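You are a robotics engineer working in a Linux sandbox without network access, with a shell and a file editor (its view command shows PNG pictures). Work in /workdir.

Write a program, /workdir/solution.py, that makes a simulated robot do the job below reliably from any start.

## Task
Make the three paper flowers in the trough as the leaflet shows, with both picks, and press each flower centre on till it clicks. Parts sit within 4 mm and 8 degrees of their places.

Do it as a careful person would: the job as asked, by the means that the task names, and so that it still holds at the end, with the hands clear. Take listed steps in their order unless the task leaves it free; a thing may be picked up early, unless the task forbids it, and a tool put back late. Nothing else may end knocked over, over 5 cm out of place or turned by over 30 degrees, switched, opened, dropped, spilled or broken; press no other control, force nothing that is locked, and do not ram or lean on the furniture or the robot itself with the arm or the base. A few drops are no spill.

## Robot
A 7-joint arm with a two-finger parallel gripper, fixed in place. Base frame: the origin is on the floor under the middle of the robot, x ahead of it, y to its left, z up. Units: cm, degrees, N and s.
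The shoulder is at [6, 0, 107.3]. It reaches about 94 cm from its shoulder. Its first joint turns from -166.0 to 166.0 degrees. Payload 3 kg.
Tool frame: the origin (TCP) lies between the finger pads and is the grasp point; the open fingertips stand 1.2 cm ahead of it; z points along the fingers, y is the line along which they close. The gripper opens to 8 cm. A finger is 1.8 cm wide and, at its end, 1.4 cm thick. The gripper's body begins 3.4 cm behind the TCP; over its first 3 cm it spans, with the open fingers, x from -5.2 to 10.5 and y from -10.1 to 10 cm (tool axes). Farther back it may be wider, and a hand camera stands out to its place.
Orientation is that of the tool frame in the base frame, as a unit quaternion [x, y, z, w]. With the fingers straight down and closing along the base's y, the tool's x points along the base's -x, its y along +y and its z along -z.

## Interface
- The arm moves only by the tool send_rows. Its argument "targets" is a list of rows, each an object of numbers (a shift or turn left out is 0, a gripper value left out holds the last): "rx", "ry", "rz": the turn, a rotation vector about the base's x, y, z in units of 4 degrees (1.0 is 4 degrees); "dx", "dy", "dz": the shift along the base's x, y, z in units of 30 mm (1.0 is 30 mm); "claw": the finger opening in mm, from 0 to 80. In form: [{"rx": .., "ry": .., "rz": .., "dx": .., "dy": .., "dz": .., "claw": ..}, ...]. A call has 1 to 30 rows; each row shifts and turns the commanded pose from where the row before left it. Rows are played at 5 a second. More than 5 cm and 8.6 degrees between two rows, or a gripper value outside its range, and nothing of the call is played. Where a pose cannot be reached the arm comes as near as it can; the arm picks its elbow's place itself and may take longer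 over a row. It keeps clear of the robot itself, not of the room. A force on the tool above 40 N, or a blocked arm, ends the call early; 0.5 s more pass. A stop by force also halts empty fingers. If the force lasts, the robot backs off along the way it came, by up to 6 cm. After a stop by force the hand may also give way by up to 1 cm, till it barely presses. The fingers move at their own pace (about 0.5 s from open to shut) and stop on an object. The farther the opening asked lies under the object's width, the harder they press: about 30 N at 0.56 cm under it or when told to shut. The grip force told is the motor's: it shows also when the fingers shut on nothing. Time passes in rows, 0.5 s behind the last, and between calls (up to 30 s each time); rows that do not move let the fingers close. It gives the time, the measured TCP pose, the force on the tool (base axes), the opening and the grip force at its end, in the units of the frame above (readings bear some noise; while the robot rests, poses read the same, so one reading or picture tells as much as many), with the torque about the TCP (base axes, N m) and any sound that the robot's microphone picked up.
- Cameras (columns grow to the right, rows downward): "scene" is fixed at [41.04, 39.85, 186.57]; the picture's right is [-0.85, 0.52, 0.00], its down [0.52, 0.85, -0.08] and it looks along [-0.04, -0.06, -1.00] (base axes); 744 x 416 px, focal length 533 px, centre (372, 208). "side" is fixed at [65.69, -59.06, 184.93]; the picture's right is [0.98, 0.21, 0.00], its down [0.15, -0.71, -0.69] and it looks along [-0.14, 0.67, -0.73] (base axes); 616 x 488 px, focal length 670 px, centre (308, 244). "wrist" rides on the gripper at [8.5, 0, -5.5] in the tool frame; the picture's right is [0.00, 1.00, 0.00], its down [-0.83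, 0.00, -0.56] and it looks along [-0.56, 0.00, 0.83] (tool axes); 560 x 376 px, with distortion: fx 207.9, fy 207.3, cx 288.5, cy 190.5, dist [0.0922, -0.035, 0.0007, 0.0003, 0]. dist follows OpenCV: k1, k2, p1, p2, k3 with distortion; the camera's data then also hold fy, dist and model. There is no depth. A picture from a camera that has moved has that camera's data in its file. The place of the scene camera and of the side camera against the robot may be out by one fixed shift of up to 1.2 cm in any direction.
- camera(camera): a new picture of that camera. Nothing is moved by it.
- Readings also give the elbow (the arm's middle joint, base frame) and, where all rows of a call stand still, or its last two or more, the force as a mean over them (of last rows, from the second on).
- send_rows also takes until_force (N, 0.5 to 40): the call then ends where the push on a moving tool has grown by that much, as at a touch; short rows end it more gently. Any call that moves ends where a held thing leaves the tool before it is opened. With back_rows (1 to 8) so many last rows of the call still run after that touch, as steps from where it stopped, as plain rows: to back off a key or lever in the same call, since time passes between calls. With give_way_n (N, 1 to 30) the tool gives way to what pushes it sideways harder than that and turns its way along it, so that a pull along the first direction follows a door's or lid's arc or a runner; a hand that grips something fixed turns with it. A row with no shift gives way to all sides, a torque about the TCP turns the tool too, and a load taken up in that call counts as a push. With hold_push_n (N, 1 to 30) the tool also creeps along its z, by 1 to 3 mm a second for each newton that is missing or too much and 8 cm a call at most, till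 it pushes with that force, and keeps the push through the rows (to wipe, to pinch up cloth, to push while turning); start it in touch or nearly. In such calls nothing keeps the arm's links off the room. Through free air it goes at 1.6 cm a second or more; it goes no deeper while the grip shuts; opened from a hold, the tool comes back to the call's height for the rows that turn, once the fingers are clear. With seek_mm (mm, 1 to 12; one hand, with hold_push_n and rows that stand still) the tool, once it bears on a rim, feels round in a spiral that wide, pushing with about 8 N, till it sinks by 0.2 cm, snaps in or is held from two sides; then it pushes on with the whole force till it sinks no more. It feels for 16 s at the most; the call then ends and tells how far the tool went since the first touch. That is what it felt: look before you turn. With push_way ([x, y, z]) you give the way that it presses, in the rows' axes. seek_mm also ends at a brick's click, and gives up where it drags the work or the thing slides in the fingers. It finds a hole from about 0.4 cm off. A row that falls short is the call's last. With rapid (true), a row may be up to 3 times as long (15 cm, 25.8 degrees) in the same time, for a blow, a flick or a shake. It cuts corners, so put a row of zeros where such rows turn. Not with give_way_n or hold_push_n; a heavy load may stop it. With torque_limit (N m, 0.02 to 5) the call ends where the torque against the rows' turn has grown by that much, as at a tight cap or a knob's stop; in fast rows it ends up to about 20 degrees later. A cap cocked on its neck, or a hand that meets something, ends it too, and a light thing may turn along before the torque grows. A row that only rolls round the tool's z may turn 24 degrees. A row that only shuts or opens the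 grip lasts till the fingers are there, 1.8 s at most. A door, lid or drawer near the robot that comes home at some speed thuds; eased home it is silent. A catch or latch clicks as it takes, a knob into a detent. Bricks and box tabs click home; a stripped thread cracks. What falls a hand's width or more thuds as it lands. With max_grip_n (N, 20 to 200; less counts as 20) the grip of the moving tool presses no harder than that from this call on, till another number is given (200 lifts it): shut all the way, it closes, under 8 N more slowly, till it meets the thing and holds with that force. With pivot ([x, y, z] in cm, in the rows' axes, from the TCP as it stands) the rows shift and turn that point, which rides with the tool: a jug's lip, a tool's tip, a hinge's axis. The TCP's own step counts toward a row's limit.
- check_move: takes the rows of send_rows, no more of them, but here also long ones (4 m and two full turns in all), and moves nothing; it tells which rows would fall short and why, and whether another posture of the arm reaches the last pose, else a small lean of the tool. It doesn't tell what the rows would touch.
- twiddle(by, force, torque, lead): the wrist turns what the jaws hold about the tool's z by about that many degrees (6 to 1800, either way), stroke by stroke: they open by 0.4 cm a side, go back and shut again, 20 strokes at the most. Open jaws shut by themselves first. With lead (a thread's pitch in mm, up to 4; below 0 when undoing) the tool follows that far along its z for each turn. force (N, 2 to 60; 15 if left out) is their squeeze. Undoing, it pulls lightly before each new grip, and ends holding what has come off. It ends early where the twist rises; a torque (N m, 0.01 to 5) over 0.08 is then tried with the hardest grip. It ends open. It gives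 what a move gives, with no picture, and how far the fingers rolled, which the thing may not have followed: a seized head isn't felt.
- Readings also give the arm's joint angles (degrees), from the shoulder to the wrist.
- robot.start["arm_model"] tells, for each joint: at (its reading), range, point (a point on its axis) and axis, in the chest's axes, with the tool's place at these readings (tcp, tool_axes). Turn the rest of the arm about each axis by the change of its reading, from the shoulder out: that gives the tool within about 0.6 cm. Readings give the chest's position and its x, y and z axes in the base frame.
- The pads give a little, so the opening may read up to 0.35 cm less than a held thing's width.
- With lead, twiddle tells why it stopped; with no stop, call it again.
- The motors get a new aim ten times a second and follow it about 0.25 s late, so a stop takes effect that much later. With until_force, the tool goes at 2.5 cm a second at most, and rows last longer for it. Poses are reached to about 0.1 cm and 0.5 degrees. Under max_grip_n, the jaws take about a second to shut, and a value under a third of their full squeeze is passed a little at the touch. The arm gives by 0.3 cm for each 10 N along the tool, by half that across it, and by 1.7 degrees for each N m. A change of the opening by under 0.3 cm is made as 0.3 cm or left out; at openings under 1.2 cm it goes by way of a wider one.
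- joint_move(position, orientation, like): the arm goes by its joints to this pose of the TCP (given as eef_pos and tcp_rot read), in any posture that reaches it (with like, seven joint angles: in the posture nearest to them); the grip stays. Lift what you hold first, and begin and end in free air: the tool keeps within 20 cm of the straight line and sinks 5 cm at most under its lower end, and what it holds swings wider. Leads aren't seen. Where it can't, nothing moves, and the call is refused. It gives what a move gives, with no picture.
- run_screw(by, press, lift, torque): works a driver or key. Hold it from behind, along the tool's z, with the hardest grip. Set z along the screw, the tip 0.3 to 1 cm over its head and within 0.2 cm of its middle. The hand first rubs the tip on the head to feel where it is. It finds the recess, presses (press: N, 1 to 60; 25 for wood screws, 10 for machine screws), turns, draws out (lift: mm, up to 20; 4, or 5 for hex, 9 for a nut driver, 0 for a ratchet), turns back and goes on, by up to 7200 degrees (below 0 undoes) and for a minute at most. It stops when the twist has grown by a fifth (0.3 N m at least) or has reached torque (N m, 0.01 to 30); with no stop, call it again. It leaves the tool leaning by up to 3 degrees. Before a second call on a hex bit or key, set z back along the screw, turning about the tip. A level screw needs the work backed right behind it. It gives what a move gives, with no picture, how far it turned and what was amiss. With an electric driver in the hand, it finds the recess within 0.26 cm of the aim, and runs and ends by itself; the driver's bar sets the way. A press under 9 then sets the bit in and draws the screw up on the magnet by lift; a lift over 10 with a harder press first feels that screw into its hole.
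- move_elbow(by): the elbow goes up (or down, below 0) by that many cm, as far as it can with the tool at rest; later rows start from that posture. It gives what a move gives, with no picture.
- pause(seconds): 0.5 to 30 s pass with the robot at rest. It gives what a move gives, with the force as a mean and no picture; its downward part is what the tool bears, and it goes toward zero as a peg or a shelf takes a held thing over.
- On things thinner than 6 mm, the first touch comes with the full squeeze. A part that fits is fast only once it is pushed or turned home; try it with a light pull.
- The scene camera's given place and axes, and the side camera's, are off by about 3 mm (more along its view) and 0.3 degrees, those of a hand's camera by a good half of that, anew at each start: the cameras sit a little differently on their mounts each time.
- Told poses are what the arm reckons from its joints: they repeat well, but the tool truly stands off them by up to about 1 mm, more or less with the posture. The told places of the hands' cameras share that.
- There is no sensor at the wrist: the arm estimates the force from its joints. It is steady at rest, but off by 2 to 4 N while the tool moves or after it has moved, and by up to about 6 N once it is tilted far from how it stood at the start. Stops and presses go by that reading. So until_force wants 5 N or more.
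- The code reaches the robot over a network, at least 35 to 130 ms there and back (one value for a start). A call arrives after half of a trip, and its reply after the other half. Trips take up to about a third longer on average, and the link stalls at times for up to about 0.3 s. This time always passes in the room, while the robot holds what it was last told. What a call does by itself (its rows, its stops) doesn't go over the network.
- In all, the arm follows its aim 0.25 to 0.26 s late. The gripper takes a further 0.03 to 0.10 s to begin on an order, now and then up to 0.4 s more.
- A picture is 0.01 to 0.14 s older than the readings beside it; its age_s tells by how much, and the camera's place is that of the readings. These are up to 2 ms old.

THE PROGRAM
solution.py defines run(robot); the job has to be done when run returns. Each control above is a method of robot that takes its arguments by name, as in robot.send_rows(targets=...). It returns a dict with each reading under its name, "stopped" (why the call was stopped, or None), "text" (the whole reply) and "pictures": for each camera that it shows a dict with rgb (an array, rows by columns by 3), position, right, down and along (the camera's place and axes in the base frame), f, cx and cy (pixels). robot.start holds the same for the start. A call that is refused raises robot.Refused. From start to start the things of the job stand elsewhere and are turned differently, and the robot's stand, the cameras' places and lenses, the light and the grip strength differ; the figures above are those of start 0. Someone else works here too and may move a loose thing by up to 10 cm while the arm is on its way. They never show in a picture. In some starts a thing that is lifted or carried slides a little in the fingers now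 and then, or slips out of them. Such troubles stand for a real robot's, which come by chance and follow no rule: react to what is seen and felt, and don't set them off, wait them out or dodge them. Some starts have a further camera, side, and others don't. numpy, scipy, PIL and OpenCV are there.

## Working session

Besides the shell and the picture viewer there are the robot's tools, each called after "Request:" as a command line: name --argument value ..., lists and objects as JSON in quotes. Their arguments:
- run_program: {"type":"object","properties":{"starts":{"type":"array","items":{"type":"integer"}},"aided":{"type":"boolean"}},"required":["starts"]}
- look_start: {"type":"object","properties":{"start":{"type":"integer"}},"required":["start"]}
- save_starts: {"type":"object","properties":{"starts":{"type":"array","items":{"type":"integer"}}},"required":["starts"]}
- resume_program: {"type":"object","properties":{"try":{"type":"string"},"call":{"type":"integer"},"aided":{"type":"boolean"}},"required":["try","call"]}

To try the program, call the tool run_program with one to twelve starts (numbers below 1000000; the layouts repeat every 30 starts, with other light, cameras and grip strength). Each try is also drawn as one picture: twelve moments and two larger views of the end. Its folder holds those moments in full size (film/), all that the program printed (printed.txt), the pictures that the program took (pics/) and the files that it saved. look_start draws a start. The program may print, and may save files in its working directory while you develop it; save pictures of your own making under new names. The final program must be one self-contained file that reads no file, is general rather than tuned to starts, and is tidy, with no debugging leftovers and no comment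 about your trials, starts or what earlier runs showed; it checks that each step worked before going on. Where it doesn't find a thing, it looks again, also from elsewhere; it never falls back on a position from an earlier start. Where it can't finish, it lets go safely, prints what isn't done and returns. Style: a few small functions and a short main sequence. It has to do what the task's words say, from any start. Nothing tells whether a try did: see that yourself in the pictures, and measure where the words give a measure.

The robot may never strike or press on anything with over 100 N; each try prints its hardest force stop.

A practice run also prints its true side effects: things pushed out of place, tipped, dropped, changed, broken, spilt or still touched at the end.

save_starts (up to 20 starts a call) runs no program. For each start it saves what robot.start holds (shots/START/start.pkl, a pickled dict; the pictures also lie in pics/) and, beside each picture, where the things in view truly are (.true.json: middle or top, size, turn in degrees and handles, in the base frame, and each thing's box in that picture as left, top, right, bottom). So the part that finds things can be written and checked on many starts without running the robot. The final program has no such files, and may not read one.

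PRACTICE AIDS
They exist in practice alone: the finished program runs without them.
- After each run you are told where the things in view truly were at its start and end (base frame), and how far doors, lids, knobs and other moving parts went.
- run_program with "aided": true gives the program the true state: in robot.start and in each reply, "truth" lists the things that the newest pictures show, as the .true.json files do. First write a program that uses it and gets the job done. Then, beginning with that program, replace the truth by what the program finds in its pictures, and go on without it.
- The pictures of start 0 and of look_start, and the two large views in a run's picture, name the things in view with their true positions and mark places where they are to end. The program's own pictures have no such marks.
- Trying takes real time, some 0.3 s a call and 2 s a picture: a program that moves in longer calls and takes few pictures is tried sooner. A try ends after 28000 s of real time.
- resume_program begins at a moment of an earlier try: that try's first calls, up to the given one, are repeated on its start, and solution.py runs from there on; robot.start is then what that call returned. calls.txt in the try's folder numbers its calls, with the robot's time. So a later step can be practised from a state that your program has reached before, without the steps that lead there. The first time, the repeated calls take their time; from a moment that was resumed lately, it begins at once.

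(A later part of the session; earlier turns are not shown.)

```bash
cd /workdir && cat src/e_job.py
```

```text
# ---------------------------------------------------------------- the job

def vantage(point, height, swing=0.0):
    """An upright hand at this height, with the point in the clear part of the camera's picture."""
    heading = bearing(point[:3] - SHOULDER) + swing
    position = carry(shift(*point[:2]) @ turn(z=heading), [8.5 - 0.45 * (height + 5.5 - TABLE), 0, height])
    out = position[:2] - SHOULDER[:2]
    height = max(height, min(norm(out) + 7, 100))
    reach = np.clip(norm(out), 32, 75 - 0.45 * max(height - 100, 0))
    return hand_at([*(SHOULDER[:2] + out * reach / norm(out)), height], heading)


def has_slipped(before, after):
    """Tells whether two poses of a part in the hand differ by more than a measurement does."""
    return norm((after - before)[:3, 3]) > 0.2 or norm(turn_of(after @ inv(before))) > 6


class Job:
    """What is known about the table, and the steps that change it."""

    def __init__(self, robot):
        self.robot, self.arm = robot, Arm(robot)
        self.trough, self.leaflet, self.racks = make_trough(), make_leaflet(), make_racks()
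        self.rack_tray, self.peg_tray = make_tray(), make_tray()
        self.parts = make_parts(self.trough)
        self.done = []
        self.held = self.hold = self.first_hold = self.origin = None

    # ---- keeping clear

    def obstacles(self, near, without=()):
        things = [self.trough, self.leaflet, self.racks, self.rack_tray, self.peg_tray] + self.parts
        boxes = [carry(thing.pose, thing.solid) for thing in things if thing.local is not None and thing not in without]
        pegs = carry(self.peg_tray.pose, PEGS[:0 if self.peg_tray in without else None])
        for part in self.parts:
            if part in without and part.local is not None:
                pegs = pegs[norm(pegs.mean(1) - part.pose[:3, 3], axis=1) > 0.7]
        boxes = np.vstack(boxes + [pegs, [TABLE_TOP - (0, 0, 0.9)]])
        return boxes[norm(near[:2].clip(boxes.min(1)[:, :2], boxes.max(1)[:, :2]) - near[:2], axis=1) < 25]

    def floors(self):
        """The table and the trays' floors, which the fingertips may come close to."""
        return np.array([TABLE_TOP] + [carry(tray.pose, FLOOR) for tray in (self.rack_tray, self.peg_tray)])

    def is_free(self, poses, margin):
        """Tells whether the open hand, with what it holds, keeps that far from everything in these poses."""
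        body = bounds(hand_shape(8))
        body = np.r_[body, carry(self.hold, self.held.solid)] if self.held else body
        return all(clearance(carry(pose, body), np.r_[self.obstacles(pose[:3, 3]), self.floors()]) > margin
                   for pose in poses)

    def travel(self, pose, gap=None):
        """Goes up, across above everything, and down to the pose."""
        arm = self.arm
        hang = 1.2 if self.held is None else max(self.hold[2, 3], 1.2)
        if norm((pose - arm.aim)[:2, 3]) + norm(turn_of(pose @ inv(arm.aim))) / 5 > 0.5:
            for height in OVER_ALL + hang + np.arange(0, 16, 3):
                start, end = (raised(stop, max(height - stop[2, 3], 0)) for stop in (arm.aim, pose))
                if self.is_free(path(start, end), 0.8):
                    break
            if start[2, 3] > arm.aim[2, 3] + 0.2:
                arm.go(start)
            arm.go(end, gap)
        if not np.allclose(arm.aim, pose, atol=0.01):
            arm.go(pose, gap)

    def unwind(self):
        """Over many moves the upper arm may roll toward its joints' ends. This turns it back, high over the table."""
        over = vantage(self.trough.pose[:3, 3], 115)
        with contextlib.suppress(Trouble):
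            self.travel(over)
        self.arm.swing_to(over)
        note('UNWOUND', self.arm.reply['joint angles'])

    def keep_low(self, goal):
        """Carries a part toward the goal without rising, as far as the way is free. So it has less far to fall."""
        start = end = self.arm.aim
        for pose in path(start, raised(goal, (start - goal)[2, 3]), 2):
            if strain(pose) > strain(start) + 1 or not self.is_free([raised(pose, z) for z in (0, 4, 8)], 1):
                break
            end = pose
        if norm((end - start)[:3, 3]) > 2:
            self.arm.go(end)

    def beside(self, hand):
        """A pose to one side of this one, as low as is safe: a picture from each of the two tells depth."""
        for height, y in itertools.product(range(0, 16, 2), (7, -7, 4, -4)):
            pose, over = raised(hand @ shift(y=y), height), raised(hand, height)
            if self.is_free(path(pose, over) + [pose, raised(pose, 4)], 1) and self.arm.reaches(pose):
                break
        return pose, over

    def easiest(self, hands, gap, without, limit=12.0, slack=0.0, load=(), move=None):
        """Of these poses of the hand, the one that is easiest to reach from above: (cost, pose)."""
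        best, body = (limit, None), np.array([*bounds(hand_shape(gap)), *load])
        for cost, hand in sorted(((max(strain(h), strain(raised(h, 15))), h) for h in hands), key=lambda c: c[0]):
            if cost < best[0]:
                stops = [hand] if move is None else [hand, move @ hand]
                swept = np.vstack([carry(raised(stop, z), body) for stop in stops for z in (slack, 2, 4, 7)])
                room = clearance(swept, self.obstacles(hand[:3, 3], without))
                cost += max(1.2 - room, 0) + 40 * max(0.2 - room, 0)
                if cost < best[0] and min(room, clearance(swept, self.floors())) > 0.05 and self.arm.reaches(hand):
                    best = cost, hand
        return best if best[1] is not None else (np.inf, None)

    def plan_release(self, part, hold, slack=0.0):
        """The hand's pose for letting the part go. Leaves and rings may slide the last of the way down the stem."""
        if tilt_of(hold) < (155 if part.kind == 'centre' else 120):
            return np.inf, None
        seat, plans = level(part.base.pose @ part.seat), []
        drops = {'leaves': np.arange(max(part.depth - 3.1 - hold[2, 3], 0), part.depth - 1.3, 0.7),
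                 'ring': (0.1, 0.55, 0.8)}
        for k, drop in enumerate(drops.get(part.kind, [0])):
            hands = [raised(seat, drop) @ spin @ inv(hold) for spin in part.spins()]
            cost, hand = self.easiest(hands, part.width + 0.8, (part, part.base.host and part.base),
                                      slack=slack * (part.kind != 'ring'))
            plans.append((cost + 0.5 * k, hand))
        return min(plans, key=lambda plan: plan[0])

    def plan_set_down(self, part, hold):
        """The hand's pose for putting a part on a free spot of the racks' tray, from where it is easy to take.

        A stem or a pick is laid so that a leaning hand can take it. The others are set as upright as can be.
        """
        def error(lean):
            tilt = tilt_of(hand_at((0, 0, 0), 0, lean) @ hold)
            return abs(tilt - 90) if laid else max(tilt - 10, 0)

        laid = part.base is self.trough
        lean = min(range(-43, 23), key=lambda lean: error(lean) + 0.1 * abs(lean))
        corners = np.vstack([*carry(hold, np.vstack(part.pieces)), hand_shape(0)[0]])
        height = 0.7 - carry(hand_at((0, 0, 0), 0, lean), corners)[:, 2].min()
        spots = carry(self.racks.pose, [(x, y, height) for x in (-6, 0, 6) for y in (5, 10)])
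        hands = [hand_at(spot, heading, lean) for spot in spots for heading in range(0, 360, 24)]
        if laid:
            hands = [hand for hand in hands if strain(hand_at(hand[:3, 3], bearing((hand @ hold)[:3, 2]), -43)) < 3]
        cost, hand = self.easiest(hands, part.width + 0.8, (part,), load=carry(hold, part.solid))
        return cost + 10 + 0.2 * min(max(error(lean) - 10, 0), 30), hand

    def plan_grasp(self, part):
        """The hand's pose in the part's frame with which both taking and placing it are easiest: (cost, pose)."""
        best, slack = (35.0, None), 0.5 * (tilt_of(part.pose) > 50)
        for extra, hands in part.grasps():
            cost, hand = self.easiest(hands, part.width + 0.8, (part,), min(best[0] - extra - 0.3, 16), slack)
            if hand is not None:
                placing = self.plan_release(part, inv(hand) @ part.pose)[0]
                if placing == np.inf and part.kind in WHEN_LYING:
                    placing = self.plan_set_down(part, inv(hand) @ part.pose)[0]
                best = min(best, (extra + cost + placing, hand), key=lambda plan: plan[0])
        note('plan', part, best)
        return (np.inf, None) if best[1] is None else (best[0], inv(part.pose) @ best[1])

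    # ---- finding things

    def look_at(self, point, height, swing=0.0):
        if abs(self.arm.reply['joint angles'][2]) > 65 and not self.held:
            self.unwind()
        poses = [vantage(point, z, swing) for z in range(height, 126, 2)]
        free = (pose for pose in poses if self.is_free([pose, raised(pose, 4), raised(pose, 8)], 1))
        self.travel(next(free, poses[-1]), None if self.held else 8)
        return self.arm.look()

    def mask(self, view, things):
        """The pixels that these things cover, as far as it is known where they are."""
        covered = [view.silhouette(thing.solid, thing.pose) for thing in things if thing.local is not None]
        return grown(np.any(covered + [view.hidden], axis=0), 1)

    def read_table(self, view):
        """Finds both trays and the trough in one picture; tells whether all are there."""
        trays = sorted(find_trays(view), key=lambda pose: -max(self.rack_match(view, pose)[0], 0))
        if len(trays) != 2:
            return False
        for tray, pose in zip((self.rack_tray, self.peg_tray), trays):
            tray.put(pose)
            tray.home = pose[:3, 3]
        middle, trays = (trays[0] + trays[1])[:3, 3] / 2, [(self.rack_tray.pieces, pose) for pose in trays]
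        ignore = np.any([view.silhouette(*tray) for tray in trays], axis=0)
        rests = [shift(z=TABLE) @ turn(z=angle) for angle in range(0, 360, 15)]
        self.trough.put(find(view, self.trough, rests, middle, 16, FLAT, ignore)[1])
        note('table', self, view) if self.trough.local is not None else 0
        return self.trough.local is not None

    def rack_match(self, view, tray):
        return max((slide(view, self.racks, tray @ turn(z=angle), 1) for angle in (0, 180)), key=lambda match: match[0])

    def survey(self):
        """Looks over the table, which lies under the scene camera, from high up."""
        scene = self.robot.start['pictures']['scene']
        middle = np.array(scene['position']) + np.multiply(scene['along'], scene['position'][2] - TABLE)
        for reach, swing, height in (38, 0, 113), (38, 0, 122), (48, 0, 120), (40, 15, 120), (40, -15, 120):
            heading = bearing(middle - SHOULDER) + swing
            pose = hand_at(carry(shift(*SHOULDER[:2]) @ turn(z=heading), (reach, 0, height)), heading)
            self.arm.swing_to(pose)
            self.arm.go(pose, 8)
            error, share = mount_error(self.arm.look(), self.arm.gap)
            self.arm.mount_error += error * (share > 0.5)
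            if self.read_table(self.arm.look()):
                self.find_leaflet()
                return self.find_trough()
        raise Trouble('the trays and the trough were not all found')

    def find_leaflet(self):
        """It stands behind the trays, and the hand has to keep clear of it."""
        middle = (self.rack_tray.pose + self.peg_tray.pose)[:3, 3] / 2
        away = bearing(middle - SHOULDER)
        point = middle + carry(turn(z=away), (20, 0, 0))
        rests = [shift(z=TABLE) @ turn(z=away - angle) @ turn(x=59.3) for angle in range(50, 131, 8)]
        for height, swing in (104, 0), (106, -30), (106, 30), (112, 0):
            view = self.look_at(point, height, swing)
            ignore = self.mask(view, [self.trough, self.racks])
            score, pose = find(view, self.leaflet, rests, point, 30, FLAT, ignore)
            note('leaflet', self, view, score, pose)
            if score > 0.45:
                return self.leaflet.put(pose)
        raise Trouble('the leaflet was not found')

    def find_trough(self):
        """Looks at the trough from close by. Once its holes are filled, it is taken to face the same way as before."""
        trough = self.trough
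        for height, swing in (97, 0), (104, 0), (100, 35), (100, -35):
            view = self.look_at(trough.pose[:3, 3], height, swing)
            angles = range(-60, 61, 12) if self.done else range(0, 360, 15)
            rests = [placed_at(trough.pose @ turn(z=angle), [0, 0, TABLE]) for angle in angles]
            rough = find(view, trough, rests, trough.pose[:3, 3], 18, FLAT, self.mask(view, [self.leaflet]))[1]
            fits = [fit(trough, pose @ shift(x) @ turn(z=flip), [view], FLAT) for pose in (trough.pose, rough)
                    for x in (-1, 0, 1) for flip in ((0,) if self.done else (0, 180)) if pose is not None]
            score, pose, share = max(((merit(view, trough, *result), *result) for result in fits), key=lambda m: m[0])
            note('trough', self, view, score, pose)
            note('share', round(share, 2))
            if score > 0.25 - 0.008 * len(self.done) or share > 0.7:
                return trough.put(level(pose))
        raise Trouble('the trough was not found')

    def find_in_racks(self, swing):
        """Sees which picks and stems stand where in the racks."""
        view = self.look_at(self.rack_tray.pose[:3, 3], 101, swing)
        trays = [pose for pose in find_trays(view) if norm((pose - self.rack_tray.pose)[:3, 3]) < 20]
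        pose, share = fit(self.racks, self.rack_match(view, (trays + [self.rack_tray.pose])[0])[1], [view], FLAT)
        note('racks', self, view, share, pose)
        if share < 0.5:
            raise Trouble('the racks were not found')
        self.racks.put(level(pose))
        self.rack_tray.put(level(pose))
        for part in self.loose(*self.racks.places):
            matches = [slide(view, part, self.racks.pose @ place, 0.2) for place in self.racks.places[part.kind]]
            k = np.argmax([score for score, _ in matches])
            note('found', part, view, matches[k][0], matches[k][1])
            part.put(self.racks.pose @ self.racks.places[part.kind][k] if matches[k][0] > 0.12 else None)
        return view

    def find_on_pegs(self, swing):
        """Sees where the leaves and the petal rings are."""
        view = self.look_at(self.peg_tray.pose[:3, 3], 98, swing)
        for pose in find_trays(view):
            if norm((pose - self.peg_tray.pose)[:3, 3]) < 20:
                self.peg_tray.put(pose)
        ignore = ~view.silhouette(self.peg_tray.pieces, raised(self.peg_tray.pose, 0.5))
        ignore = ~grown(~ignore, 4) | self.mask(view, [self.trough] + self.done)
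        pegs = carry(self.peg_tray.pose, PEGS.mean(1))
        for part in self.loose('leaves', 'ring'):
            rests = [shift(z=PEG_TOP) @ turn(z=angle) for angle in range(0, 360 // part.turns, 12)]
< truncated lines 262-519 >
...          raise Trouble(f'the {part.name} is not in the hand')
        self.hold, part.last_place = hold, carry(view.tool, hold[:3, 3])
        if has_slipped(self.first_hold, hold):
            self.first_hold = hold

    def see_base(self, part, views):
        """Measures where the trough is, and how the stem that takes the part leans; tells whether both were seen."""
        poses = [view.tool @ self.hold if self.held else part.pose for view in views]
        views = [view.hiding(view.silhouette(part.pieces, pose)) for view, pose in zip(views, poses)]
        covers = [np.any([view.silhouette(p.pieces, p.pose) for p in self.done] + [view.hidden], 0) for view in views]
        bare = [view.hiding(cover) for view, cover in zip(views, covers)]
        pose, share = fit_resting(self.trough, raised(self.trough.pose, TABLE - self.trough.pose[2, 3]), bare,
                                  (0.3, 0.3, 0.1, 0.1, 0.1, 2), (8, 5, 3, 2) if self.trough.marks else (3, 2))
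        note('base', self.trough, views[-1], share, pose)
        if share < 0.4 or seen_share(bare[-1], self.trough, pose) < 0.3:
            return False
        self.trough.put(level(pose))
        return self.see_stem(part.base, views) if part.base.host else True

    def see_stem(self, stem, views):
        """Measures how a stem leans in its hole, by its bare end or by its top ring, whichever is clearer."""
        upright, worn = self.trough.pose @ stem.seat, [part for part in self.done if part.base is stem]
        bare = max([4] + [part.seat[2, 3] + part.size[2] for part in worn]) - 0.2
        fits = [fit(stem, upright, views, (0.02, 0.02, 0.01, 1.5, 1.5, 0.01), above=bare, reaches=CLOSE)]
        for ring in worn[1:][-1:]:
            guide = Thing(ring.name, ring.colours, [carry(ring.local, piece) for piece in ring.pieces], 1)
            fits.append(fit(guide, upright, views, (0.02, 0.02, 0.1, 1.5, 1.5, 4), reaches=CLOSE))
        pose, share = max(fits, key=lambda result: result[1])
        note('stem', stem, views[-1], share, pose)
        stem.put(upright @ turn(*turn_of(inv(upright) @ pose)[:2]), self.trough)
        return share > 0.25

    def mouth(self, part):
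        """The part's pose where it begins to go into the trough or onto its stem."""
        return placed_at(self.trough.pose @ part.seat, carry(part.base.pose @ part.seat, (0, 0, part.depth)))

    def line_up(self, part, release, gap):
        """Brings the held part to gap above its place, by looks from the side and from above; gives the way down."""
        arm = self.arm
        self.keep_low(release)
        spin = level(inv(level(part.base.pose @ part.seat)) @ release @ self.hold)
        spin = placed_at(spin, np.zeros(3))
        way = gap + self.mouth(part)[2, 3] - (release @ self.hold)[2, 3]
        for _ in range(3):
            above = raised(self.mouth(part) @ spin, gap) @ inv(self.hold)
            aside = raised(above, max(OVER_ALL - self.mouth(part)[2, 3] - gap, 0)) @ shift(y=6)
            aside = min(aside, aside @ shift(y=-12), key=lambda pose: norm(pose[:3, 3] - SHOULDER))
            self.travel(aside if tilt_of(aside) > 150 else vantage(self.trough.pose[:3, 3], 98))
            views = [arm.look()]
            self.see_held(views[0])
            if self.see_base(part, views):
                break
            self.find_trough()
        else:
            raise Trouble(f'the place of the {part.name} was not seen')
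        self.travel(raised(self.mouth(part) @ spin, gap) @ inv(self.hold))
        arm.settle(arm.aim)
        for _ in range(5):
            views[1:] = [arm.look()]
            self.see_held(views[1])
            if not self.see_base(part, views):
                self.find_trough()
                raise Trouble(f'the place of the {part.name} was lost from sight')
            now, goal = views[1].tool @ self.hold, raised(self.mouth(part) @ spin, gap)
            miss, twist = (goal - now)[:3, 3], turn_of(goal @ inv(now))
            note('miss', miss, twist)
            if norm(miss[:2]) < 0.04 and norm(twist) < 2:
                break
            arm.settle((goal @ inv(now) if norm(twist) > 2 else shift(*miss)) @ arm.aim)
        else:
            miss[:] = 0
        return shift(*miss) @ arm.aim, way

    def put_in(self, part, release):
        """Lowers the part into its place and lets go. After a miss it aims off along the camera's view."""
        arm = self.arm
        gap = 2.5 if part.kind == 'ring' else 1.0
        start, way = self.line_up(part, release, gap)
        if part.offset:
            start = shift(*carry(turn(z=heading_of(start)), (part.offset, 0, 0))) @ start
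            arm.settle(start)
        if part.kind == 'ring':
            self.thread(part, raised(start, -gap))
            arm.go(raised(start, -way), step=0.4)
        elif not arm.play(path(arm.aim, raised(start, -way), 0.4), until_force=6):
            if start[2, 3] - arm.pose[2, 3] < min(way - 0.4, gap + 0.7):
                arm.go(start, step=1)
                part.offset = next(part.offsets)
                raise Trouble(f'the {part.name} did not go in')
            arm.play([raised(arm.aim, 0.2)])
        part.put(part.base.pose @ part.seat, part.base)
        self.let_go(part)

    def thread(self, ring, touch):
        """Eases a ring over its stem's tip. If it meets the tip, it swivels toward it in the light grip."""
        hold = self.hold
        for depth in 0.2, 0.45:
            self.arm.go(raised(touch, -depth), step=0.4)
            self.see_held(self.arm.look())
            if has_slipped(hold, self.hold):
                ring.offset -= np.clip(turn_of(self.hold @ inv(hold))[1] / 100, -0.1, 0.1)
                raise Trouble(f'the {ring.name} did not go on')

    def set_down(self, part):
        """Puts the part on a free spot, to take it anew."""
        hand = self.plan_set_down(part, self.hold)[1]
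        if hand is None:
            raise Trouble(f'no room to place the {part.name}')
        self.keep_low(hand)
        self.travel(raised(hand, 2))
        self.arm.play(path(self.arm.aim, hand, 0.3), until_force=6)
        part.put(self.arm.pose @ self.hold)
        self.let_go(part)

    def let_go(self, part):
        """Opens the jaws and lifts the hand. A petal or a leaf may cling to a pad, so they open wide where they can."""
        arm, self.held = self.arm, None
        arm.jaws(part.width + 0.8)
        for gap in part.width + np.array((2.4, 1.6) if part.kind in ('leaves', 'ring') else ()):
            if self.easiest([arm.aim], gap, (part, part.base), 99, 0.25)[1] is not None:
                arm.jaws(gap)
                break
        arm.go(raised(arm.aim, 3), step=1)

    def press_home(self, part):
        """Presses a centre on with the shut fingertips. In a grip it would slide, and they would meet the petals."""
        arm, top = self.arm, carry(part.pose, (0, 0, part.size[2] + 1.5))
        hands = [hand_at(top, heading, lean) for heading in range(0, 360, 15) for lean in (0, 10)]
        hand = self.easiest(hands, 0, (part, part.base))[1]
        if hand is None:
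            raise Trouble(f'no room to press the {part.name}')
        self.travel(raised(hand, 2))
        arm.go(raised(hand, 2), 0)
        arm.settle(hand)
        while not arm.clicked and arm.reply['contact_force'][2] < 33 and hand[2, 3] - arm.pose[2, 3] < 1:
            arm.play([raised(arm.aim, -0.3)])
        arm.play(path(arm.aim, raised(hand, 2), 0.5))
        if not arm.clicked:
            raise Trouble(f'the {part.name} did not click')

    def measure(self, part, enough=0.35):
        """Looks at a part that has been set, and notes how far it is turned; gives its height over its seat."""
        results, above = [], 2.5 if part.base is self.trough else -9
        for swing in 0, 40, -40:
            view = self.look_at(part.pose[:3, 3], 93, swing)
            self.see_base(part, [view])
            if part.kind == 'leaves':
                view = view.hiding(view.silhouette(part.base.pieces[1:], part.base.pose))
            seat, spins = part.base.pose @ part.seat, (0, 12, -12, 24, -24) if part.turns else (0,)
            poses = [seat @ shift(z=z) @ turn(z=spin) for spin in spins for z in np.arange(0, part.depth, 0.6)]
            pose, share = best_fit(part, poses, [view], (0.05, 0.05, 0.2, 2, 2, 6), 0.6, above=above)
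            note('check', part, view, share, pose)
            if share > enough + 0.1 * (swing == 0):
                height = (pose - seat)[2, 3]
                results.append((share + 0.15 * (height < 0.3), pose, seat, height))
                if height < 0.3:
                    break
        if not results:
            return np.inf
        _, pose, seat, height = max(results, key=lambda result: result[0])
        period = 360 / (part.turns or 1e9)
        part.angle = (bearing((inv(seat) @ pose)[:2, 0]) + period / 2) % period - period / 2
        part.put(pose if height > 0.3 else level(seat) @ turn(z=part.angle), part.base)
        return height

    def flower_angle(self, stem):
        """How far a flower is turned as a whole. Its large ring shows how it has turned since the last look."""
        leaves, large, small = [part for part in self.done if part.base is stem]
        before = large.angle
        self.measure(large)
        for part in leaves, small:
            part.angle += large.angle - before
        return (max(leaves.angle, large.angle, small.angle) + min(leaves.angle, large.angle, small.angle)) / 2

    def turn_back(self, part, angle):
        """Turns a part on its seat. Leaves are turned by their stem, which is loose in the trough."""
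        handle = part.base if part.kind == 'leaves' else part
        hands = [level(handle.pose) @ spin @ handle.grip @ hand_at((0, 0, 0.25 * (part.kind == 'centre')), side)
                 for spin in handle.spins() for side in (90, -90)]
        hand = self.easiest(hands, handle.width + 0.8, (part, part.base))[1]
        if hand is None:
            raise Trouble(f'no room to turn the {part.name}')
        self.grip(handle, inv(level(handle.pose)) @ hand)
        axis = shift(*carry(handle.pose, (0, 0, handle.grip[2, 3])))
        self.arm.play([axis @ turn(z=a) @ inv(axis) @ self.arm.aim for a in np.linspace(0, angle, 8)])
        self.let_go(handle)

    def check(self, part):
        """Sees that the part sits in its place, and straightens it. Pressing a centre on may turn its flower."""
        for _ in range(4):
            height = 0 if part.kind == 'centre' else self.measure(part)
            if height == np.inf:
                part.put(None)
                raise Trouble(f'the {part.name} is not in its place')
            if height > 0.3:
                raise Trouble(f'the {part.name} is not down')
            angle = self.flower_angle(part.base) if part.kind == 'centre' else part.angle
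            note('sits', part.name, round(height, 2), round(angle, 1))
            if abs(angle) < {'pick': 90, 'ring': 4, 'centre': 3.5}.get(part.kind, 2.5):
                return
            with contextlib.suppress(Trouble):
                self.turn_back(part, -angle)
        print(f'Not done well: the {part.name} may be turned')

    def recover(self, part):
        """Before a new attempt: keeps the part if it is seen in the hand, or clinging to a pad, and lifts the hand."""
        arm = self.arm
        try:
            if part.taken and part.local is None and not self.held:
                self.held = part
                arm.jaws(part.width + 0.1)
                self.see_held(arm.look())
                self.close_on(part)
            if self.held:
                self.see_held(arm.look())
        except Trouble:
            self.let_go(part)
        if arm.stuck and abs(arm.reply['joint angles'][2]) > 45:
            self.unwind()
        arm.stuck = False
        arm.go(raised(arm.aim, max(OVER_ALL + 4 - arm.aim[2, 3], 0)), step=1.5)

    def is_set(self, part):
        """Tells whether the part is taken to be down on its seat. A centre must have clicked."""
        return self.arm.clicked if part.kind == 'centre' else part.host and (part.local - part.seat)[2, 3] <= 0.3

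    def fetch(self, part):
        """Takes the part into the hand, or else makes room for that; tells whether it is held."""
        if part.kind == 'ring' and 55 < tilt_of(part.pose) < 110 and self.tip_over(part):
            return False
        cost, grasp = self.plan_grasp(part)
        if cost > 10 + 25 * part.taken and self.draw_tray(part, cost - 4):
            return False
        if grasp is not None and part.misses < 2:
            part.misses += part.taken
            self.take(part, grasp)
        elif grasp is not None or not self.push_leaflet(part):
            self.drag(part)
        part.misses = 0
        return self.held is not None

    def fix(self, part):
        """Puts the held part in its place, or else sets it down for a better grip; tells whether it is in place."""
        release = self.plan_release(part, self.hold, 0.25)[1]
        if release is None:
            self.set_down(part)
            return False
        self.put_in(part, release)
        if part.kind == 'centre' and not self.arm.clicked:
            self.press_home(part)
        return True

    def mount(self, part):
        """One step of the leaflet."""
        self.arm.clicked = False
        for attempt in range(13):
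            try:
                if attempt:
                    self.recover(part)
                if not (self.held or part.host):
                    self.search(part, at_home=attempt % 3 < 2 and not part.taken)
                if self.is_set(part) or (self.held or self.fetch(part)) and self.fix(part):
                    self.check(part)
                    break
            except Trouble as trouble:
                print(f'Trying again: {trouble}')
                note('TROUBLE', trouble)
        else:
            raise Trouble(f'the {part.name} could not be set')
        self.done.append(part)
        if part.base is self.trough:
            marks = self.trough.marks
            marks.pop(np.argmin([norm(mark.mean(0)[:2] - part.seat[:2, 3]) for mark in marks]))

    def withdraw(self):
        """Takes a held part back to where it came from, and lifts the hand clear."""
        if self.held:
            self.travel(raised(self.origin, 4))
            self.arm.play(path(self.arm.aim, self.origin, 0.5), until_force=6)
            self.let_go(self.held)
        self.arm.go(raised(self.arm.aim, max(102 - self.arm.aim[2, 3], 0)))


def run(robot):
    job = Job(robot)
    try:
        job.survey()
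        for part in job.parts:
            job.mount(part)
    except Exception as trouble:
        note('CRASH', __import__('traceback').format_exc())
        print(f'Not done ({trouble}):', ', '.join(part.name for part in job.parts if part not in job.done))
    try:
        job.withdraw()
    except Exception as trouble:
        print(f'The hand may not be clear: {trouble}')
```

```bash
cd /workdir && sed -n 260,522p src/e_job.py
```

```text
        for part in self.loose('leaves', 'ring'):
            rests = [shift(z=PEG_TOP) @ turn(z=angle) for angle in range(0, 360 // part.turns, 12)]
            score, pose = find(view, part, rests, self.peg_tray.pose[:3, 3], 22, FLAT, ignore)
            note('found', part, view, score, pose)
            on_peg = score > 0.3 and norm(pegs - pose[:3, 3], axis=1).min() < 1.5
            part.put(level(pose) if on_peg else None)
            ignore |= self.mask(view, [part]) if part.kind == 'leaves' else False

    def two_views(self, part, point, height, masked):
        """Pictures of a point from two sides. After a search in vain for the part, other sides are chosen."""
        views = [self.look_at(point, height, swing + (0, 30, -15)[part.searches % 3]) for swing in (-35, 35)]
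        return [view.hiding(self.mask(view, masked)) for view in views]

    def find_astray(self, part, point, masked):
        """Looks for a part that stands or lies free near this point, from above and then from close by."""
        views = self.two_views(part, point, 95, masked)
        for other in [part] if part.kind in ('leaves', 'ring') else {part, *self.loose('centre')}:
            score, pose = locate(other, views, point, 22)
            note('found', other, views[0], score, pose)
            if score > (0.1 if other is part else 0.3):
                other.put(pose)
        if part.local is not None:
            self.confirm(part, self.two_views(part, carry(part.pose, part.middle), 83, masked))

    def confirm(self, part, views):
        """Keeps the part's pose, and tells which way up it is, only if these close pictures show it clearly."""
        pose, rests, (tilt, favour, enough, clear) = part.pose, [part.pose, part.pose @ turn(180)], (10, 0, 0.5, 0.15)
        if part.kind == 'centre':
            closer = locate(part, views, carry(pose, part.middle), 3)[1]
            pose = pose if closer is None else closer
            rests, (tilt, favour, enough, clear) = sum(part.rests(), []), (1, 0.12, 0.61, 0.25)
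        middle, ease = carry(pose, part.middle), 0.02 * min(part.searches, 4)
        poses = [shift(*(middle - carry(rest, part.middle))) @ rest for rest in rests] + [pose]
        pose, share = best_fit(part, poses, views, (0.5, 0.5, 0.5, tilt, tilt, 10), 1, favour, frame=shift(*middle))
        note('close', part, views[-1], share, pose)
        part.put(None)
        if share > enough - ease and max(merit(view, part, pose, share) for view in views) > clear - ease:
            self.put_loose(part, pose)

    def put_loose(self, part, pose):
        """Takes a measured pose. Nearly upright counts as upright about the grip, and nothing lies under a floor."""
        if tilt_of(pose) < 8:
            pose = placed_at(level(pose), carry(pose, part.grip[:3, 3]) - level(pose)[:3, :3] @ part.grip[:3, 3])
        part.put(raised(pose, max(self.sunk(part, pose), 0)), part.host)

    def sunk(self, part, pose):
        """How far the part's lowest point lies under the table or the tray's floor."""
        points = carry(pose, np.vstack(part.pieces))
        low = points[points[:, 2].argmin()]
        return (TRAY_FLOOR if self.rack_tray.holds(low) or self.peg_tray.holds(low) else TABLE) - low[2]

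    def loose(self, *kinds):
        return [part for part in self.parts if part.kind in (kinds or [part.kind]) and part not in self.done]

    def find_in_flowers(self, part):
        """Looks for a lost part on the petals and the stems' tips, and in its own place; tells whether it is there."""
        seat = part.base.pose @ part.seat
        if part.base.host:
            near = carry(part.base.pose, (0, 0, part.base.size[2] - 2.5))
            alike = [other for other in self.done if other.colours == part.colours]
            score, pose = locate(part, self.two_views(part, near, 93, alike + [self.leaflet]), near, 10, caught=True)
            note('caught', part.name, round(score, 2), pose is not None and (carry(pose, part.middle), tilt_of(pose)))
            if score > 0.35 and norm((pose - seat)[:3, 3]) > 0.45:
                part.put(pose)
                return True
        part.put(seat, part.base)
        if self.measure(part, 0.5) == np.inf:
            part.put(None)
        return part.local is not None

    def search(self, part, at_home):
        """Looks for the part where the kit keeps it; failing that, all over the table and in the flowers."""
        start = self.rack_tray.pose[:3, 3] if part.last_place is None else part.last_place
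        part.put(None)
        if part.taken and start[2] > TABLE + 6 and self.find_in_flowers(part):
            return
        for swing in 0, 35:
            part.put(None)
            self.find_on_pegs(swing) if part.kind in ('leaves', 'ring') else self.find_in_racks(swing)
            if part.kind == 'centre' or not at_home:
                break
            if part.local is not None:
                return
        part.put(None)
        racks, trough, pegs = (thing.pose[:3, 3] for thing in (self.racks, self.trough, self.peg_tray))
        points = [(racks + trough) / 2, trough, (pegs + trough) / 2, pegs]
        points += list(carry(self.racks.pose, [(x, y, 0) for x in (-11, 11) for y in (-15, 9)]))
        twins = [other for other in self.parts if other.name == part.name and other is not part]
        masked = [self.leaflet] + self.done + twins
        for more in [self.trough, self.racks], []:
            for point in sorted([start] + points, key=lambda point: norm(point - start)):
                self.find_astray(part, point, masked + more)
                if part.local is not None:
                    return
            if part.taken and self.find_in_flowers(part):
                return
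        part.searches += 1
        raise Trouble(f'the {part.name} was not found')

    # ---- taking and placing

    def grip(self, part, grasp):
        """Looks at the part from the side and from just above, goes down to it and closes the jaws."""
        arm, views, lying = self.arm, [], tilt_of(part.pose) > 50
        hand, above = raised(part.pose @ grasp, 4), -9 if lying else {'pick': 2.5, 'stem': 5.2}.get(part.kind, -9)
        aside, over = self.beside(hand)
        self.travel(aside, part.width + 0.8 + 1.5 * (part.kind in ('stem', 'leaves')))
        for stops in (), (over, hand):
            for stop in stops:
                arm.go(stop)
            views.append(arm.look())
            pose, share = fit_resting(part, part.pose, views, (0.4, 0.4, 0.2 if stops else 0.01, 1, 1, 5), above=above)
            note('close', part, views[-1], share, pose)
            if share < 0.35 or seen_share(views[-1], part, pose, above) < 0.25:
                raise Trouble(f'the {part.name} is no longer where it was')
            self.put_loose(part, pose)
        hand = part.pose @ grasp
        arm.go(raised(hand, 2), part.width + 0.8)
        arm.go(raised(hand, 0.5 * lying), step=1, until_force=12)
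        arm.settle(raised(hand, 0.5 * lying))
        if lying:
            arm.play(path(arm.aim, hand, 0.08), until_force=5)
        self.close_on(part)

    def close_on(self, part):
        """A hard grip would crack a ring, so the jaws close a little farther each time, until its petals are felt."""
        arm, gap = self.arm, part.width - 0.02
        if part.kind != 'ring':
            return arm.jaws(part.width - 1.2, 30 if part.kind == 'centre' else 20)
        for k in range(22):
            arm.jaws(gap)
            force = arm.reply['gripper_force']
            arm.jaws(max(arm.gap, gap - 0.18))
            if force + arm.reply['gripper_force'] > 1.4 - 10 * min(part.width - arm.gap, 0.06):
                return
            gap = np.clip(arm.gap - 0.02, gap - 0.03, gap - 0.005)
            arm.jaws(part.width + 0.5 + 0.11 * (k % 4))
        raise Trouble(f'the {part.name} was not felt')

    def draw_tray(self, part, limit):
        """Draws the part's tray a little from its place, by the rim, if that brings the grasp's cost under limit."""
        tray = min(self.rack_tray, self.peg_tray, key=lambda tray: norm((tray.pose - part.pose)[:3, 3]))
        arm, start = self.arm, tray.pose
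        riders = {thing: thing.pose for thing in [tray, self.racks] + self.loose() if thing.local is not None
                  and not thing.host and tray.holds(thing.pose[:3, 3])}
        hands = [start @ spin @ hand_at((x, 15.2, 1.75), heading)
                 for spin in tray.spins() for x in (0, -7, 7) for heading in (0, 180)]
        hand = self.easiest(hands, 2.2, [tray])[1]
        for angle in (180, 140, -140, 90, -90) if hand is not None else ():
            place = tray.home + carry(turn(z=bearing(tray.home - SHOULDER) + angle), (3.8, 0, 0))
            move = shift(*(place - start[:3, 3])[:2])
            for thing, pose in riders.items():
                thing.put(move @ pose)
            room = clearance(carry(raised(tray.pose, 0.5), tray.solid), self.obstacles(place, riders))
            note('draw', angle, round(room, 1))
            if room > 0.3 and self.easiest([move @ hand], 2.2, riders)[0] < 12 and self.plan_grasp(part)[0] < limit:
                self.travel(raised(hand, 1), 2.2)
                arm.play(path(arm.aim, raised(hand, -0.3), 0.1), until_force=5)
                arm.play([raised(arm.aim, 0.1)])
                arm.jaws(0)
                arm.go(move @ arm.aim, step=0.4)
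                arm.jaws(2.2)
                arm.go(raised(arm.aim, 4), step=1)
                return True
        for thing, pose in riders.items():
            thing.put(pose)
        return False

    def push_leaflet(self, part):
        """Pushes the leaflet back a little, at its foot, if the hand can then get at the part."""
        arm, start = self.arm, self.leaflet.pose
        back, side = bearing(start[:3, 1]), carry(inv(start), part.pose[:3, 3])[0]
        hands = [hand_at(carry(start, (x * np.sign(side), 1.5, 1.8)), back + heading, lean)
                 for x in (16, 13, 10) for heading, lean in ((0, 12), (0, 22), (180, -35))]
        hand, move = self.easiest(hands, 0, ())[1], shift(*carry(turn(z=back), (4, 0, 0)))
        self.leaflet.put(move @ start)
        if hand is None or self.plan_grasp(part)[1] is None:
            self.leaflet.put(start)
            return False
        self.travel(raised(hand, 2), 0)
        arm.go(hand, step=1, until_force=12)
        arm.play(path(arm.aim, move @ hand, 0.3), until_force=15)
        arm.go(raised(hand, 2), step=1)
        self.find_leaflet()
        return True

    def drag(self, part):
        """Draws a part that the jaws cannot get round to a better spot, with the shut fingertips pressed on it."""
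        arm, start, core = self.arm, part.pose, carry(part.pose, part.pieces[0])
        top, around = (*core.mean(0)[:2], core[:, 2].max()), self.obstacles(core[0], [part])[:-1]
        flat = level(start) if part.kind in ('leaves', 'ring') else start
        hands = [hand_at(top, heading, lean) @ shift(-0.92 * np.sign(lean), y, -1.15)
                 for heading in range(0, 360, 10) for lean in (0, 12, 22, -25, -35, -43) for y in (0, 0.6, -0.6)]
        moves = [shift(*carry(turn(z=angle), (way, 0, 0))) for way in (4, 2.5) for angle in range(0, 360, 30)]
        sweeps = [[carry(shift(*t * move[:3, 3]) @ raised(start, 0.6), part.solid) for t in (0.5, 1)] for move in moves]
        options = []
        for k in np.argsort([-clearance(np.vstack(sweep), around) for sweep in sweeps])[:8]:
            part.put(raised(moves[k] @ flat, self.sunk(part, moves[k] @ flat)))
            hand = self.easiest(hands, 0, [part], 16, move=moves[k])[1]
            if hand is not None:
                options.append((self.plan_grasp(part)[0] + len(options), hand, moves[k]))
        part.put(start)
        if not options:
            raise Trouble(f'no room to take the {part.name}')
        _, hand, move = min(options, key=lambda option: option[0])
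        self.travel(raised(hand, 3), 0)
        arm.go(raised(hand, 1), step=1, until_force=12)
        arm.play(path(arm.aim, raised(hand, -1.2), 0.1), until_force=5)
        arm.play([raised(arm.aim, -0.15)])
        arm.play(path(arm.aim, move @ arm.aim, 0.3), until_force=12)
        arm.go(raised(arm.aim, 4), step=1)
        part.taken = True

    def tip_over(self, ring):
        """Pushes a ring that stands on edge over backward, so that it lies face up; tells whether there was room."""
        back = turn(z=bearing(-ring.pose[:3, 2]))
        start, move = carry(ring.pose, ring.middle) + carry(back, (-2.5, 0, 2.35)), shift(*carry(back, (3, 0, 0)))
        hands = [hand_at(start, bearing(back[:3, 0]) + heading) for heading in range(0, 360, 90)]
        hand = self.easiest(hands, 0, [ring], move=move)[1]
        if hand is not None:
            self.travel(hand, 0)
            self.arm.play(path(hand, move @ hand, 0.15), until_force=6)
            self.arm.go(raised(self.arm.aim, 4), step=1)
        return hand is not None

    def take(self, part, grasp):
        """Grips the part and sees how it sits in the hand, while its height is still known; then lifts it."""
        arm = self.arm
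        part.put(part.pose)
        self.grip(part, grasp)
        self.held, self.hold, self.origin = part, inv(arm.pose) @ part.pose, arm.aim
        self.hold[1, 3], part.taken, part.offset = inv(grasp)[1, 3], True, 0.0
        part.put(None)
        hold, share = best_fit(part, [shift(x) @ self.hold for x in (0, 0.3, -0.3)], [arm.look().from_tool()],
                               (0.1, 0.04, 0.005, 1, 0.3, 3), 0.6, frame=np.eye(4), reaches=CLOSE,
                               above=2.5 if part.base is self.trough else -9)
        note('rest', part, share, hold, self.hold)
        if share > 0.6:
            # Seen edge-on in the hand, a flat part is measured less well than it was from above.
            doubt = np.clip((self.hold - hold)[0, 3], -0.2, 0.2) * (0.55 if part.kind in ('leaves', 'ring') else 0)
            self.hold = shift(doubt) @ hold
        self.first_hold = self.hold
        if arm.gap < part.width - 0.7:
            raise Trouble(f'the jaws missed the {part.name}')
        arm.go(raised(arm.aim, 3.7), step=0.8)

    def see_held(self, view):
        """Measures how the part sits in the hand, where it may slide down or swivel between the pads."""
        part = self.held
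        pads = shift(*carry(self.first_hold, (0, 0, part.size[2]))) if part.kind == 'ring' else shift(z=0.6)
        swivels = {'centre': (0,), 'ring': (0, 10, -10, 20, -20, 33, -33)}.get(part.kind, (0, 10, -10, 20, -20))
        rolls = (0, 8, -8, 16, -16) if part.kind == 'pick' else (0,)
        holds = [pads @ turn(x, y) @ inv(pads) @ self.first_hold for y in swivels for x in rolls]
        holds += [self.first_hold @ turn(z=spin) for spin in (12, -12, 24, -24) if part.kind == 'leaves']
        holds = [raised(hold, z) for z in (0, 0.3, 0.6, -0.3) for hold in holds]
        hold, share = best_fit(part, holds, [view.from_tool()], (0.005, 0.04, 0.2, 2, 3 if any(swivels) else 0.3, 3),
                               0.6, 0.15, frame=pads, reaches=CLOSE)
        note('held', part, view, share, hold, self.hold)
        if share < 0.4 or self.arm.gap < max(part.width - 0.7, 0.3):
            raise Trouble(f'the {part.name} is not in the hand')
        self.hold, part.last_place = hold, carry(view.tool, hold[:3, 3])
        if has_slipped(self.first_hold, hold):
            self.first_hold = hold
```

```bash
cd /workdir && cat src/a_geometry.py src/d_arm.py src/z_dev.py; cat ed.py; cat runs/077_start218/printed.txt | tail -30
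```

```text
"""Makes the three paper flowers and sets both picks, as the leaflet shows.

Every thing has a small model of convex pieces. Its pose is found by fitting the model's outline to
the wrist camera's pictures: on the table, in the hand and in its place. Units are cm and degrees.
"""
import contextlib
import copy
import itertools

import cv2
import numpy as np
from numpy.linalg import inv, norm
from scipy.spatial.transform import Rotation

TABLE, TRAY_FLOOR, PEG_TOP, OVER_ALL = 75.0, 75.5, 76.3, 90.5
SHOULDER = np.array([6.0, 0.0, 107.3])


class Trouble(Exception):
    """A step did not work out."""


# ---------------------------------------------------------------- poses (4 x 4 matrices)

def shift(x=0.0, y=0.0, z=0.0):
    pose = np.eye(4)
    pose[:3, 3] = x, y, z
    return pose


def turn(x=0.0, y=0.0, z=0.0):
    pose = np.eye(4)
    pose[:3, :3] = Rotation.from_rotvec([x, y, z], degrees=True).as_matrix()
    return pose


def turn_of(pose):
    return Rotation.from_matrix(pose[:3, :3]).as_rotvec(degrees=True)


def carry(pose, points):
    return np.asarray(points) @ pose[:3, :3].T + pose[:3, 3]


def placed_at(pose, position):
    return shift(*(position - pose[:3, 3])) @ pose


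def bearing(vector):
    return np.degrees(np.arctan2(vector[1], vector[0]))


def tilt_of(pose):
    return np.degrees(np.arccos(np.clip(pose[2, 2], -1, 1)))


def level(pose):
    return shift(*pose[:3, 3]) @ turn(z=bearing(pose[:3, 0]))


def hand_at(position, heading, lean=0.0):
    """Fingers down, the camera looking along the heading, the fingers tipped that way by lean."""
    return shift(*position) @ turn(z=heading) @ turn(y=180 - lean)


# ---------------------------------------------------------------- moving

def raised(pose, height):
    return shift(z=height) @ pose


def heading_of(pose):
    """Where the hand's camera looks, unwrapped into the range that the wrist can turn through."""
    away = bearing(pose[:3, 3] - SHOULDER)
    return away + (bearing(pose[:3, 1]) - 90 - away + 140) % 360 - 140


def path(start, end, step=3.0):
    """Poses that ease from start to end, rolling the way that the wrist allows."""
    swing, way = heading_of(end) - heading_of(start), end[:3, 3] - start[:3, 3]
    rest = turn_of(end @ inv(start @ turn(z=-swing)))
    count = int(max(norm(way) / step, (abs(swing) + norm(rest)) / 5)) + 1
    return [placed_at(turn(*(t * rest)) @ start @ turn(z=-t * swing), start[:3, 3] + t * way)
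            for t in (1 - np.cos(np.linspace(0, np.pi, count + 1)[1:])) / 2]


def strain(pose):
    """How awkward the arm finds a pose, by its stretch, its wrist's twist and the lean. Under 1.3 is easy."""
    away, along = pose[:3, 3] - SHOULDER, pose[:3, 2]
    outward = away * [1, 1, 0] - along * (away[:2] @ along[:2])
    stretch = norm(away - 20.7 * along - 8.8 * outward / norm(outward))
    lean = 180 - tilt_of(pose)
    twist = abs(heading_of(pose) - bearing(away) - 40) + min(lean, 25)
    return twist / 200 + 0.06 * max(twist - 110, 0) + max(stretch - 68, 0) ** 2 + 0.04 * lean


def clearance(boxes, others):
    """The least gap between two sets of boxes, each given by its eight corners (below 0 where they overlap)."""
    def gaps(first, second):
        axes = first[:, [4, 2, 1]] - first[:, :1]
        axes /= norm(axes, axis=2, keepdims=True)
        own, other = np.einsum('iak,ick->iac', axes, first), np.einsum('iak,jck->ijac', axes, second)
        return np.maximum(other.min(3) - own.max(2)[:, None], own.min(2)[:, None] - other.max(3)).max(2)
    return np.maximum(gaps(boxes, others), gaps(others, boxes).T).min()


class Arm:
    """Moves the robot. aim is the pose last commanded, pose the one measured."""

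    def __init__(self, robot):
        self.robot, self.mount_error, self.whites = robot, np.zeros(3), []
        self.clicked = self.stuck = False
        self.take(robot.start, True)

    def take(self, reply, stopped):
        self.reply, self.gap = reply, reply['finger_gap']
        self.pose = shift(*reply['eef_pos'])
        self.pose[:3, :3] = Rotation.from_quat(reply['tcp_rot']).as_matrix()
        if stopped:
            self.aim = self.pose

    def rows_to(self, poses):
        """Rows through these poses, rounded as the robot rounds them, and the pose at which they end."""
        rows, aim = [], self.aim
        for pose in poses:
            step, swing = (pose - aim)[:3, 3].round(2), turn_of(pose @ inv(aim)).round(1)
            rows.append(dict(zip(('dx', 'dy', 'dz', 'rx', 'ry', 'rz'), np.r_[step / 3, swing / 4].tolist())))
            aim = placed_at(turn(*swing) @ aim, aim[:3, 3] + step)
        return rows, aim

    def reaches(self, pose):
        """Tells whether the arm can come down to this pose from above. The robot is asked where in doubt."""
        over = raised(pose, max(OVER_ALL + 4 - pose[2, 3], 0))
        if max(strain(pose), strain(over)) < 1.3:
            return True
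        poses = path(self.aim, over)
        rows = self.rows_to(poses[::len(poses) // 20 + 1] + [over, pose, raised(pose, -0.5)])[0]
        return 'would fall short' not in self.robot.check_move(targets=rows)

    def play(self, poses, gap=None, **options):
        """Sends rows through these poses; tells whether all were played."""
        for first in range(0, len(poses), 30):
            rows, self.aim = self.rows_to(poses[first:first + 30])
            if gap is not None:
                rows[0]['claw'] = float(np.clip(10 * gap, 0, 80))
            reply = self.robot.send_rows(targets=rows, **options)
            self.take(reply, reply['stopped'])
            self.clicked |= 'snap' in reply['text'] or 'click' in reply['text']
            note('rows', self, len(rows), gap, options)
            if reply['stopped']:
                return False
        return True

    def go(self, pose, gap=None, step=3.0, **options):
        """Moves through free air."""
        for _ in range(4):
            played = self.play(path(self.aim, pose, step), gap, **options)
            if played and norm((self.pose - pose)[:3, 3]) < 0.6:
                return
            if not played and 'left the tool' not in self.reply['stopped']:
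                raise Trouble('the hand met something')
            self.aim = self.pose
        self.stuck = True
        raise Trouble('a pose is out of reach')

    def settle(self, pose):
        """Spirals in on a nearby pose, which frees the joints' friction and lands closer than a straight move."""
        spiral = [shift(*(0.025 * k * np.array([np.cos(2.1 * k), np.sin(2.1 * k)]))) @ pose for k in range(8, -1, -1)]
        for _ in range(3):
            if self.play(path(self.aim, pose)[:-1] + spiral) and norm((self.pose - pose)[:3, 3]) < 0.1:
                break
            self.aim = self.pose

    def jaws(self, gap, force=20):
        self.play([self.aim], gap, max_grip_n=force)

    def swing_to(self, pose):
        """Goes to the pose by the joints, into a posture with the elbow up, if the robot can."""
        away, quaternion = bearing(pose[:3, 3] - SHOULDER), Rotation.from_matrix(pose[:3, :3]).as_quat()
        with contextlib.suppress(self.robot.Refused):
            self.take(self.robot.joint_move(position=pose[:3, 3].tolist(), orientation=quaternion.tolist(),
                                            like=[away, -30, 0, 140, 0, 65, away]), True)

    def look(self):
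        view = View(self.robot.camera(camera='wrist')['pictures']['wrist'], self.gap, self.mount_error, self.whites)
        self.whites.append(view.white)
        return view




# ---- development only
import time, pickle
np.set_printoptions(suppress=True, linewidth=200, precision=2)
CAP = 400
LOG = open('log.txt', 'w'); STATE = dict(n=0, calls=0, pics=0, job=None, truth=[])
def say(*a): print(*a, file=LOG, flush=True)
def brief(p): return 'None' if p is None else f'{p[:3, 3]} yaw {bearing(p[:3, 0]):.1f} tilt {tilt_of(p):.1f}'
def picture(name, view, items, crop=True):
    im = cv2.resize(np.uint8((view.rgb * 200).clip(0, 255))[..., ::-1], None, fx=2, fy=2, interpolation=cv2.INTER_CUBIC).copy()
    for thing, pose in items:
        if pose is None: continue
        for pcs in [thing.pieces] + ([thing.marks] if thing.marks else []):
            for u in view.project(outline(view, pcs, pose, -9)[0]) * 2 + .5: cv2.circle(im, (int(round(u[0])), int(round(u[1]))), 0, (0, 0, 255), -1)
    cv2.imwrite(f"d{STATE['pics']:03d}_{name}.jpg", im, [cv2.IMWRITE_JPEG_QUALITY, 88])
def truth_of(thing, pose):
    key = {'ring': 'petal', 'leaves': 'leaf', 'racks': 'zz'}.get(thing.name.split()[-1], thing.name.split()[-1])
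    if pose is None: return ''
    mid = carry(pose, thing.middle)
    c = [t for t in STATE['truth'] if key in t['name']]
    if not c: return ''
    t = min(c, key=lambda t: norm(np.array(t['centre']) - mid))
    if norm(np.array(t['centre']) - mid) > 3: return ''
    k = 360 / thing.turns if thing.turns else 1e-6
    return f"| err {mid - t['centre']} yaw {(bearing(pose[:3, 0]) - t['yaw'] + k / 2) % k - k / 2:.1f} true tilt {t['tilt']}"
def note(what, *a):
    if what == 'rows':
        arm, n, gap, opt = a; r = arm.reply
        extra = [l[:110] for l in r['text'].split('\n') if not l.startswith(('clock', 'eef', 'tcp', 'contact', 'torque', 'finger_gap', 'gripper_f', 'joint', 'elbow', 'chest', 'mean'))]
        say(f"    #{STATE['calls']} t{r['clock']:.0f} n{n} {arm.pose[:3, 3]} h{heading_of(arm.pose):.0f} j{r['joint angles'][2]:.0f} e{(arm.pose - arm.aim)[:3, 3]} F{r['contact_force']} gap {r['finger_gap']} {r['gripper_force']}", *extra, *[r['joint angles']] * any('reach' in e for e in extra))
    elif what == 'look': pass
    elif what == 'tray':
        if a[0] < .7: say('tray', f'{a[0]:.2f}', brief(a[1]))
    elif what == 'plan': say(f"#{STATE['calls']} PLAN", a[0].name, f'{a[1][0]:.2f}', None if a[1][1] is None else f'heading {heading_of(a[1][1]):.0f} lean {180 - tilt_of(a[1][1]):.0f}')
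    elif what == 'table':
        j, v = a; T = [j.trough, j.rack_tray, j.peg_tray]
        picture('table', v, [(t, t.pose) for t in T]); say('table', *[brief(t.pose) for t in T], j.arm.mount_error)
    elif what in ('trough', 'racks', 'leaflet'):
        j, v, s, p = a; t = getattr(j, what); say(f" p{STATE['pics']}", what, f'{s:.2f}', brief(p), truth_of(t, p))
        if what != 'racks' or s < .6: picture(what, v, [(t, p)])
    elif what in ('found', 'close', 'base', 'stem', 'check'):
        t, v, s, p = a; say(f" p{STATE['pics']}", what, t.name, f'{s:.2f}', brief(p), truth_of(t, p))
        j = STATE['job']
        if what in ('base', 'stem'): picture('place', v.hiding(v.hidden & False), [(t, p)] + ([(j.trough, j.trough.pose)] if what == 'stem' else []) + ([(j.held, v.tool @ j.hold)] if j.held else []))
        elif what != 'found' or t.kind == 'centre': picture(what + '_' + t.name.replace(' ', '_'), v, [(t, p)])
    elif what == 'rest': say(f" p{STATE['pics']}", 'rest', a[0].name, f'{a[1]:.2f}', a[2][:3, 3], 'change', (a[2] - a[3])[:3, 3], truth_of(a[0], STATE['job'].arm.pose @ a[2]))
    elif what == 'held':
        t, v, s, h, old = a; say(f" p{STATE['pics']}", 'held', t.name, f'{s:.2f}', h[:3, 3], 'change', (h - old)[:3, 3], turn_of(h @ inv(old)), truth_of(t, v.tool @ h))
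        picture('held', v, [(t, v.tool @ h)])
    else: say(what, *a)
class Spy:
    def __init__(s, robot): s.r, s.start, s.Refused = robot, robot.start, robot.Refused
    def __getattr__(s, name):
        def call(**k):
            if STATE['pics'] > CAP and name == 'camera': raise s.Refused('too many pictures')
            r = getattr(s.r, name)(**k); STATE['calls'] += 1; STATE['pics'] += name == 'camera'
            if r.get('truth'): STATE['truth'] = r['truth']
            return r
        return call
real_run, real_init = run, Job.__init__
def init(s, robot): real_init(s, robot); STATE['job'] = s
Job.__init__ = init
def run(robot):
    t = time.process_time()
    real_run(Spy(robot))
    print('calls', STATE['calls'], 'pics', STATE['pics'], 'cpu', round(time.process_time() - t), 'done', len(STATE['job'].done))
def sub(f, a, b, n=1):
    f = f if '/' in f else {'a': 'src/a_geometry.py', 'b': 'src/b_things.py', 'c': 'src/c_vision.py', 'd': 'src/d_arm.py', 'e': 'src/e_job.py', 'z': 'src/z_dev.py'}[f]
    s = open(f).read(); assert s.count(a) >= 1, (f, a); open(f, 'w').write(s.replace(a, b) if n == 0 else s.replace(a, b, n))
def between(f, a, b, new):
    f = f if '/' in f else {'a': 'src/a_geometry.py', 'b': 'src/b_things.py', 'c': 'src/c_vision.py', 'd': 'src/d_arm.py', 'e': 'src/e_job.py', 'z': 'src/z_dev.py'}[f]
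    s = open(f).read(); i = s.index(a); j = s.index(b, i + 1) if b else len(s); open(f, 'w').write(s[:i] + new + s[j:])
Trying again: the red pick is not in the hand
Trying again: no room to take the red pick
Trying again: no room to take the red pick
Trying again: no room to take the red pick
Trying again: no room to take the red pick
Trying again: no room to take the red pick
Trying again: no room to take the red pick
Trying again: no room to take the red pick
Not done (the red pick could not be set): red pick, teal pick, dark green stem, light brown stem, light green stem, green leaves, green leaves, green leaves, pink ring, yellow ring, blue ring, white ring, orange ring, purple ring, yellow centre, brown centre, cream centre
calls 239 pics 70 cpu 334 done 0
```

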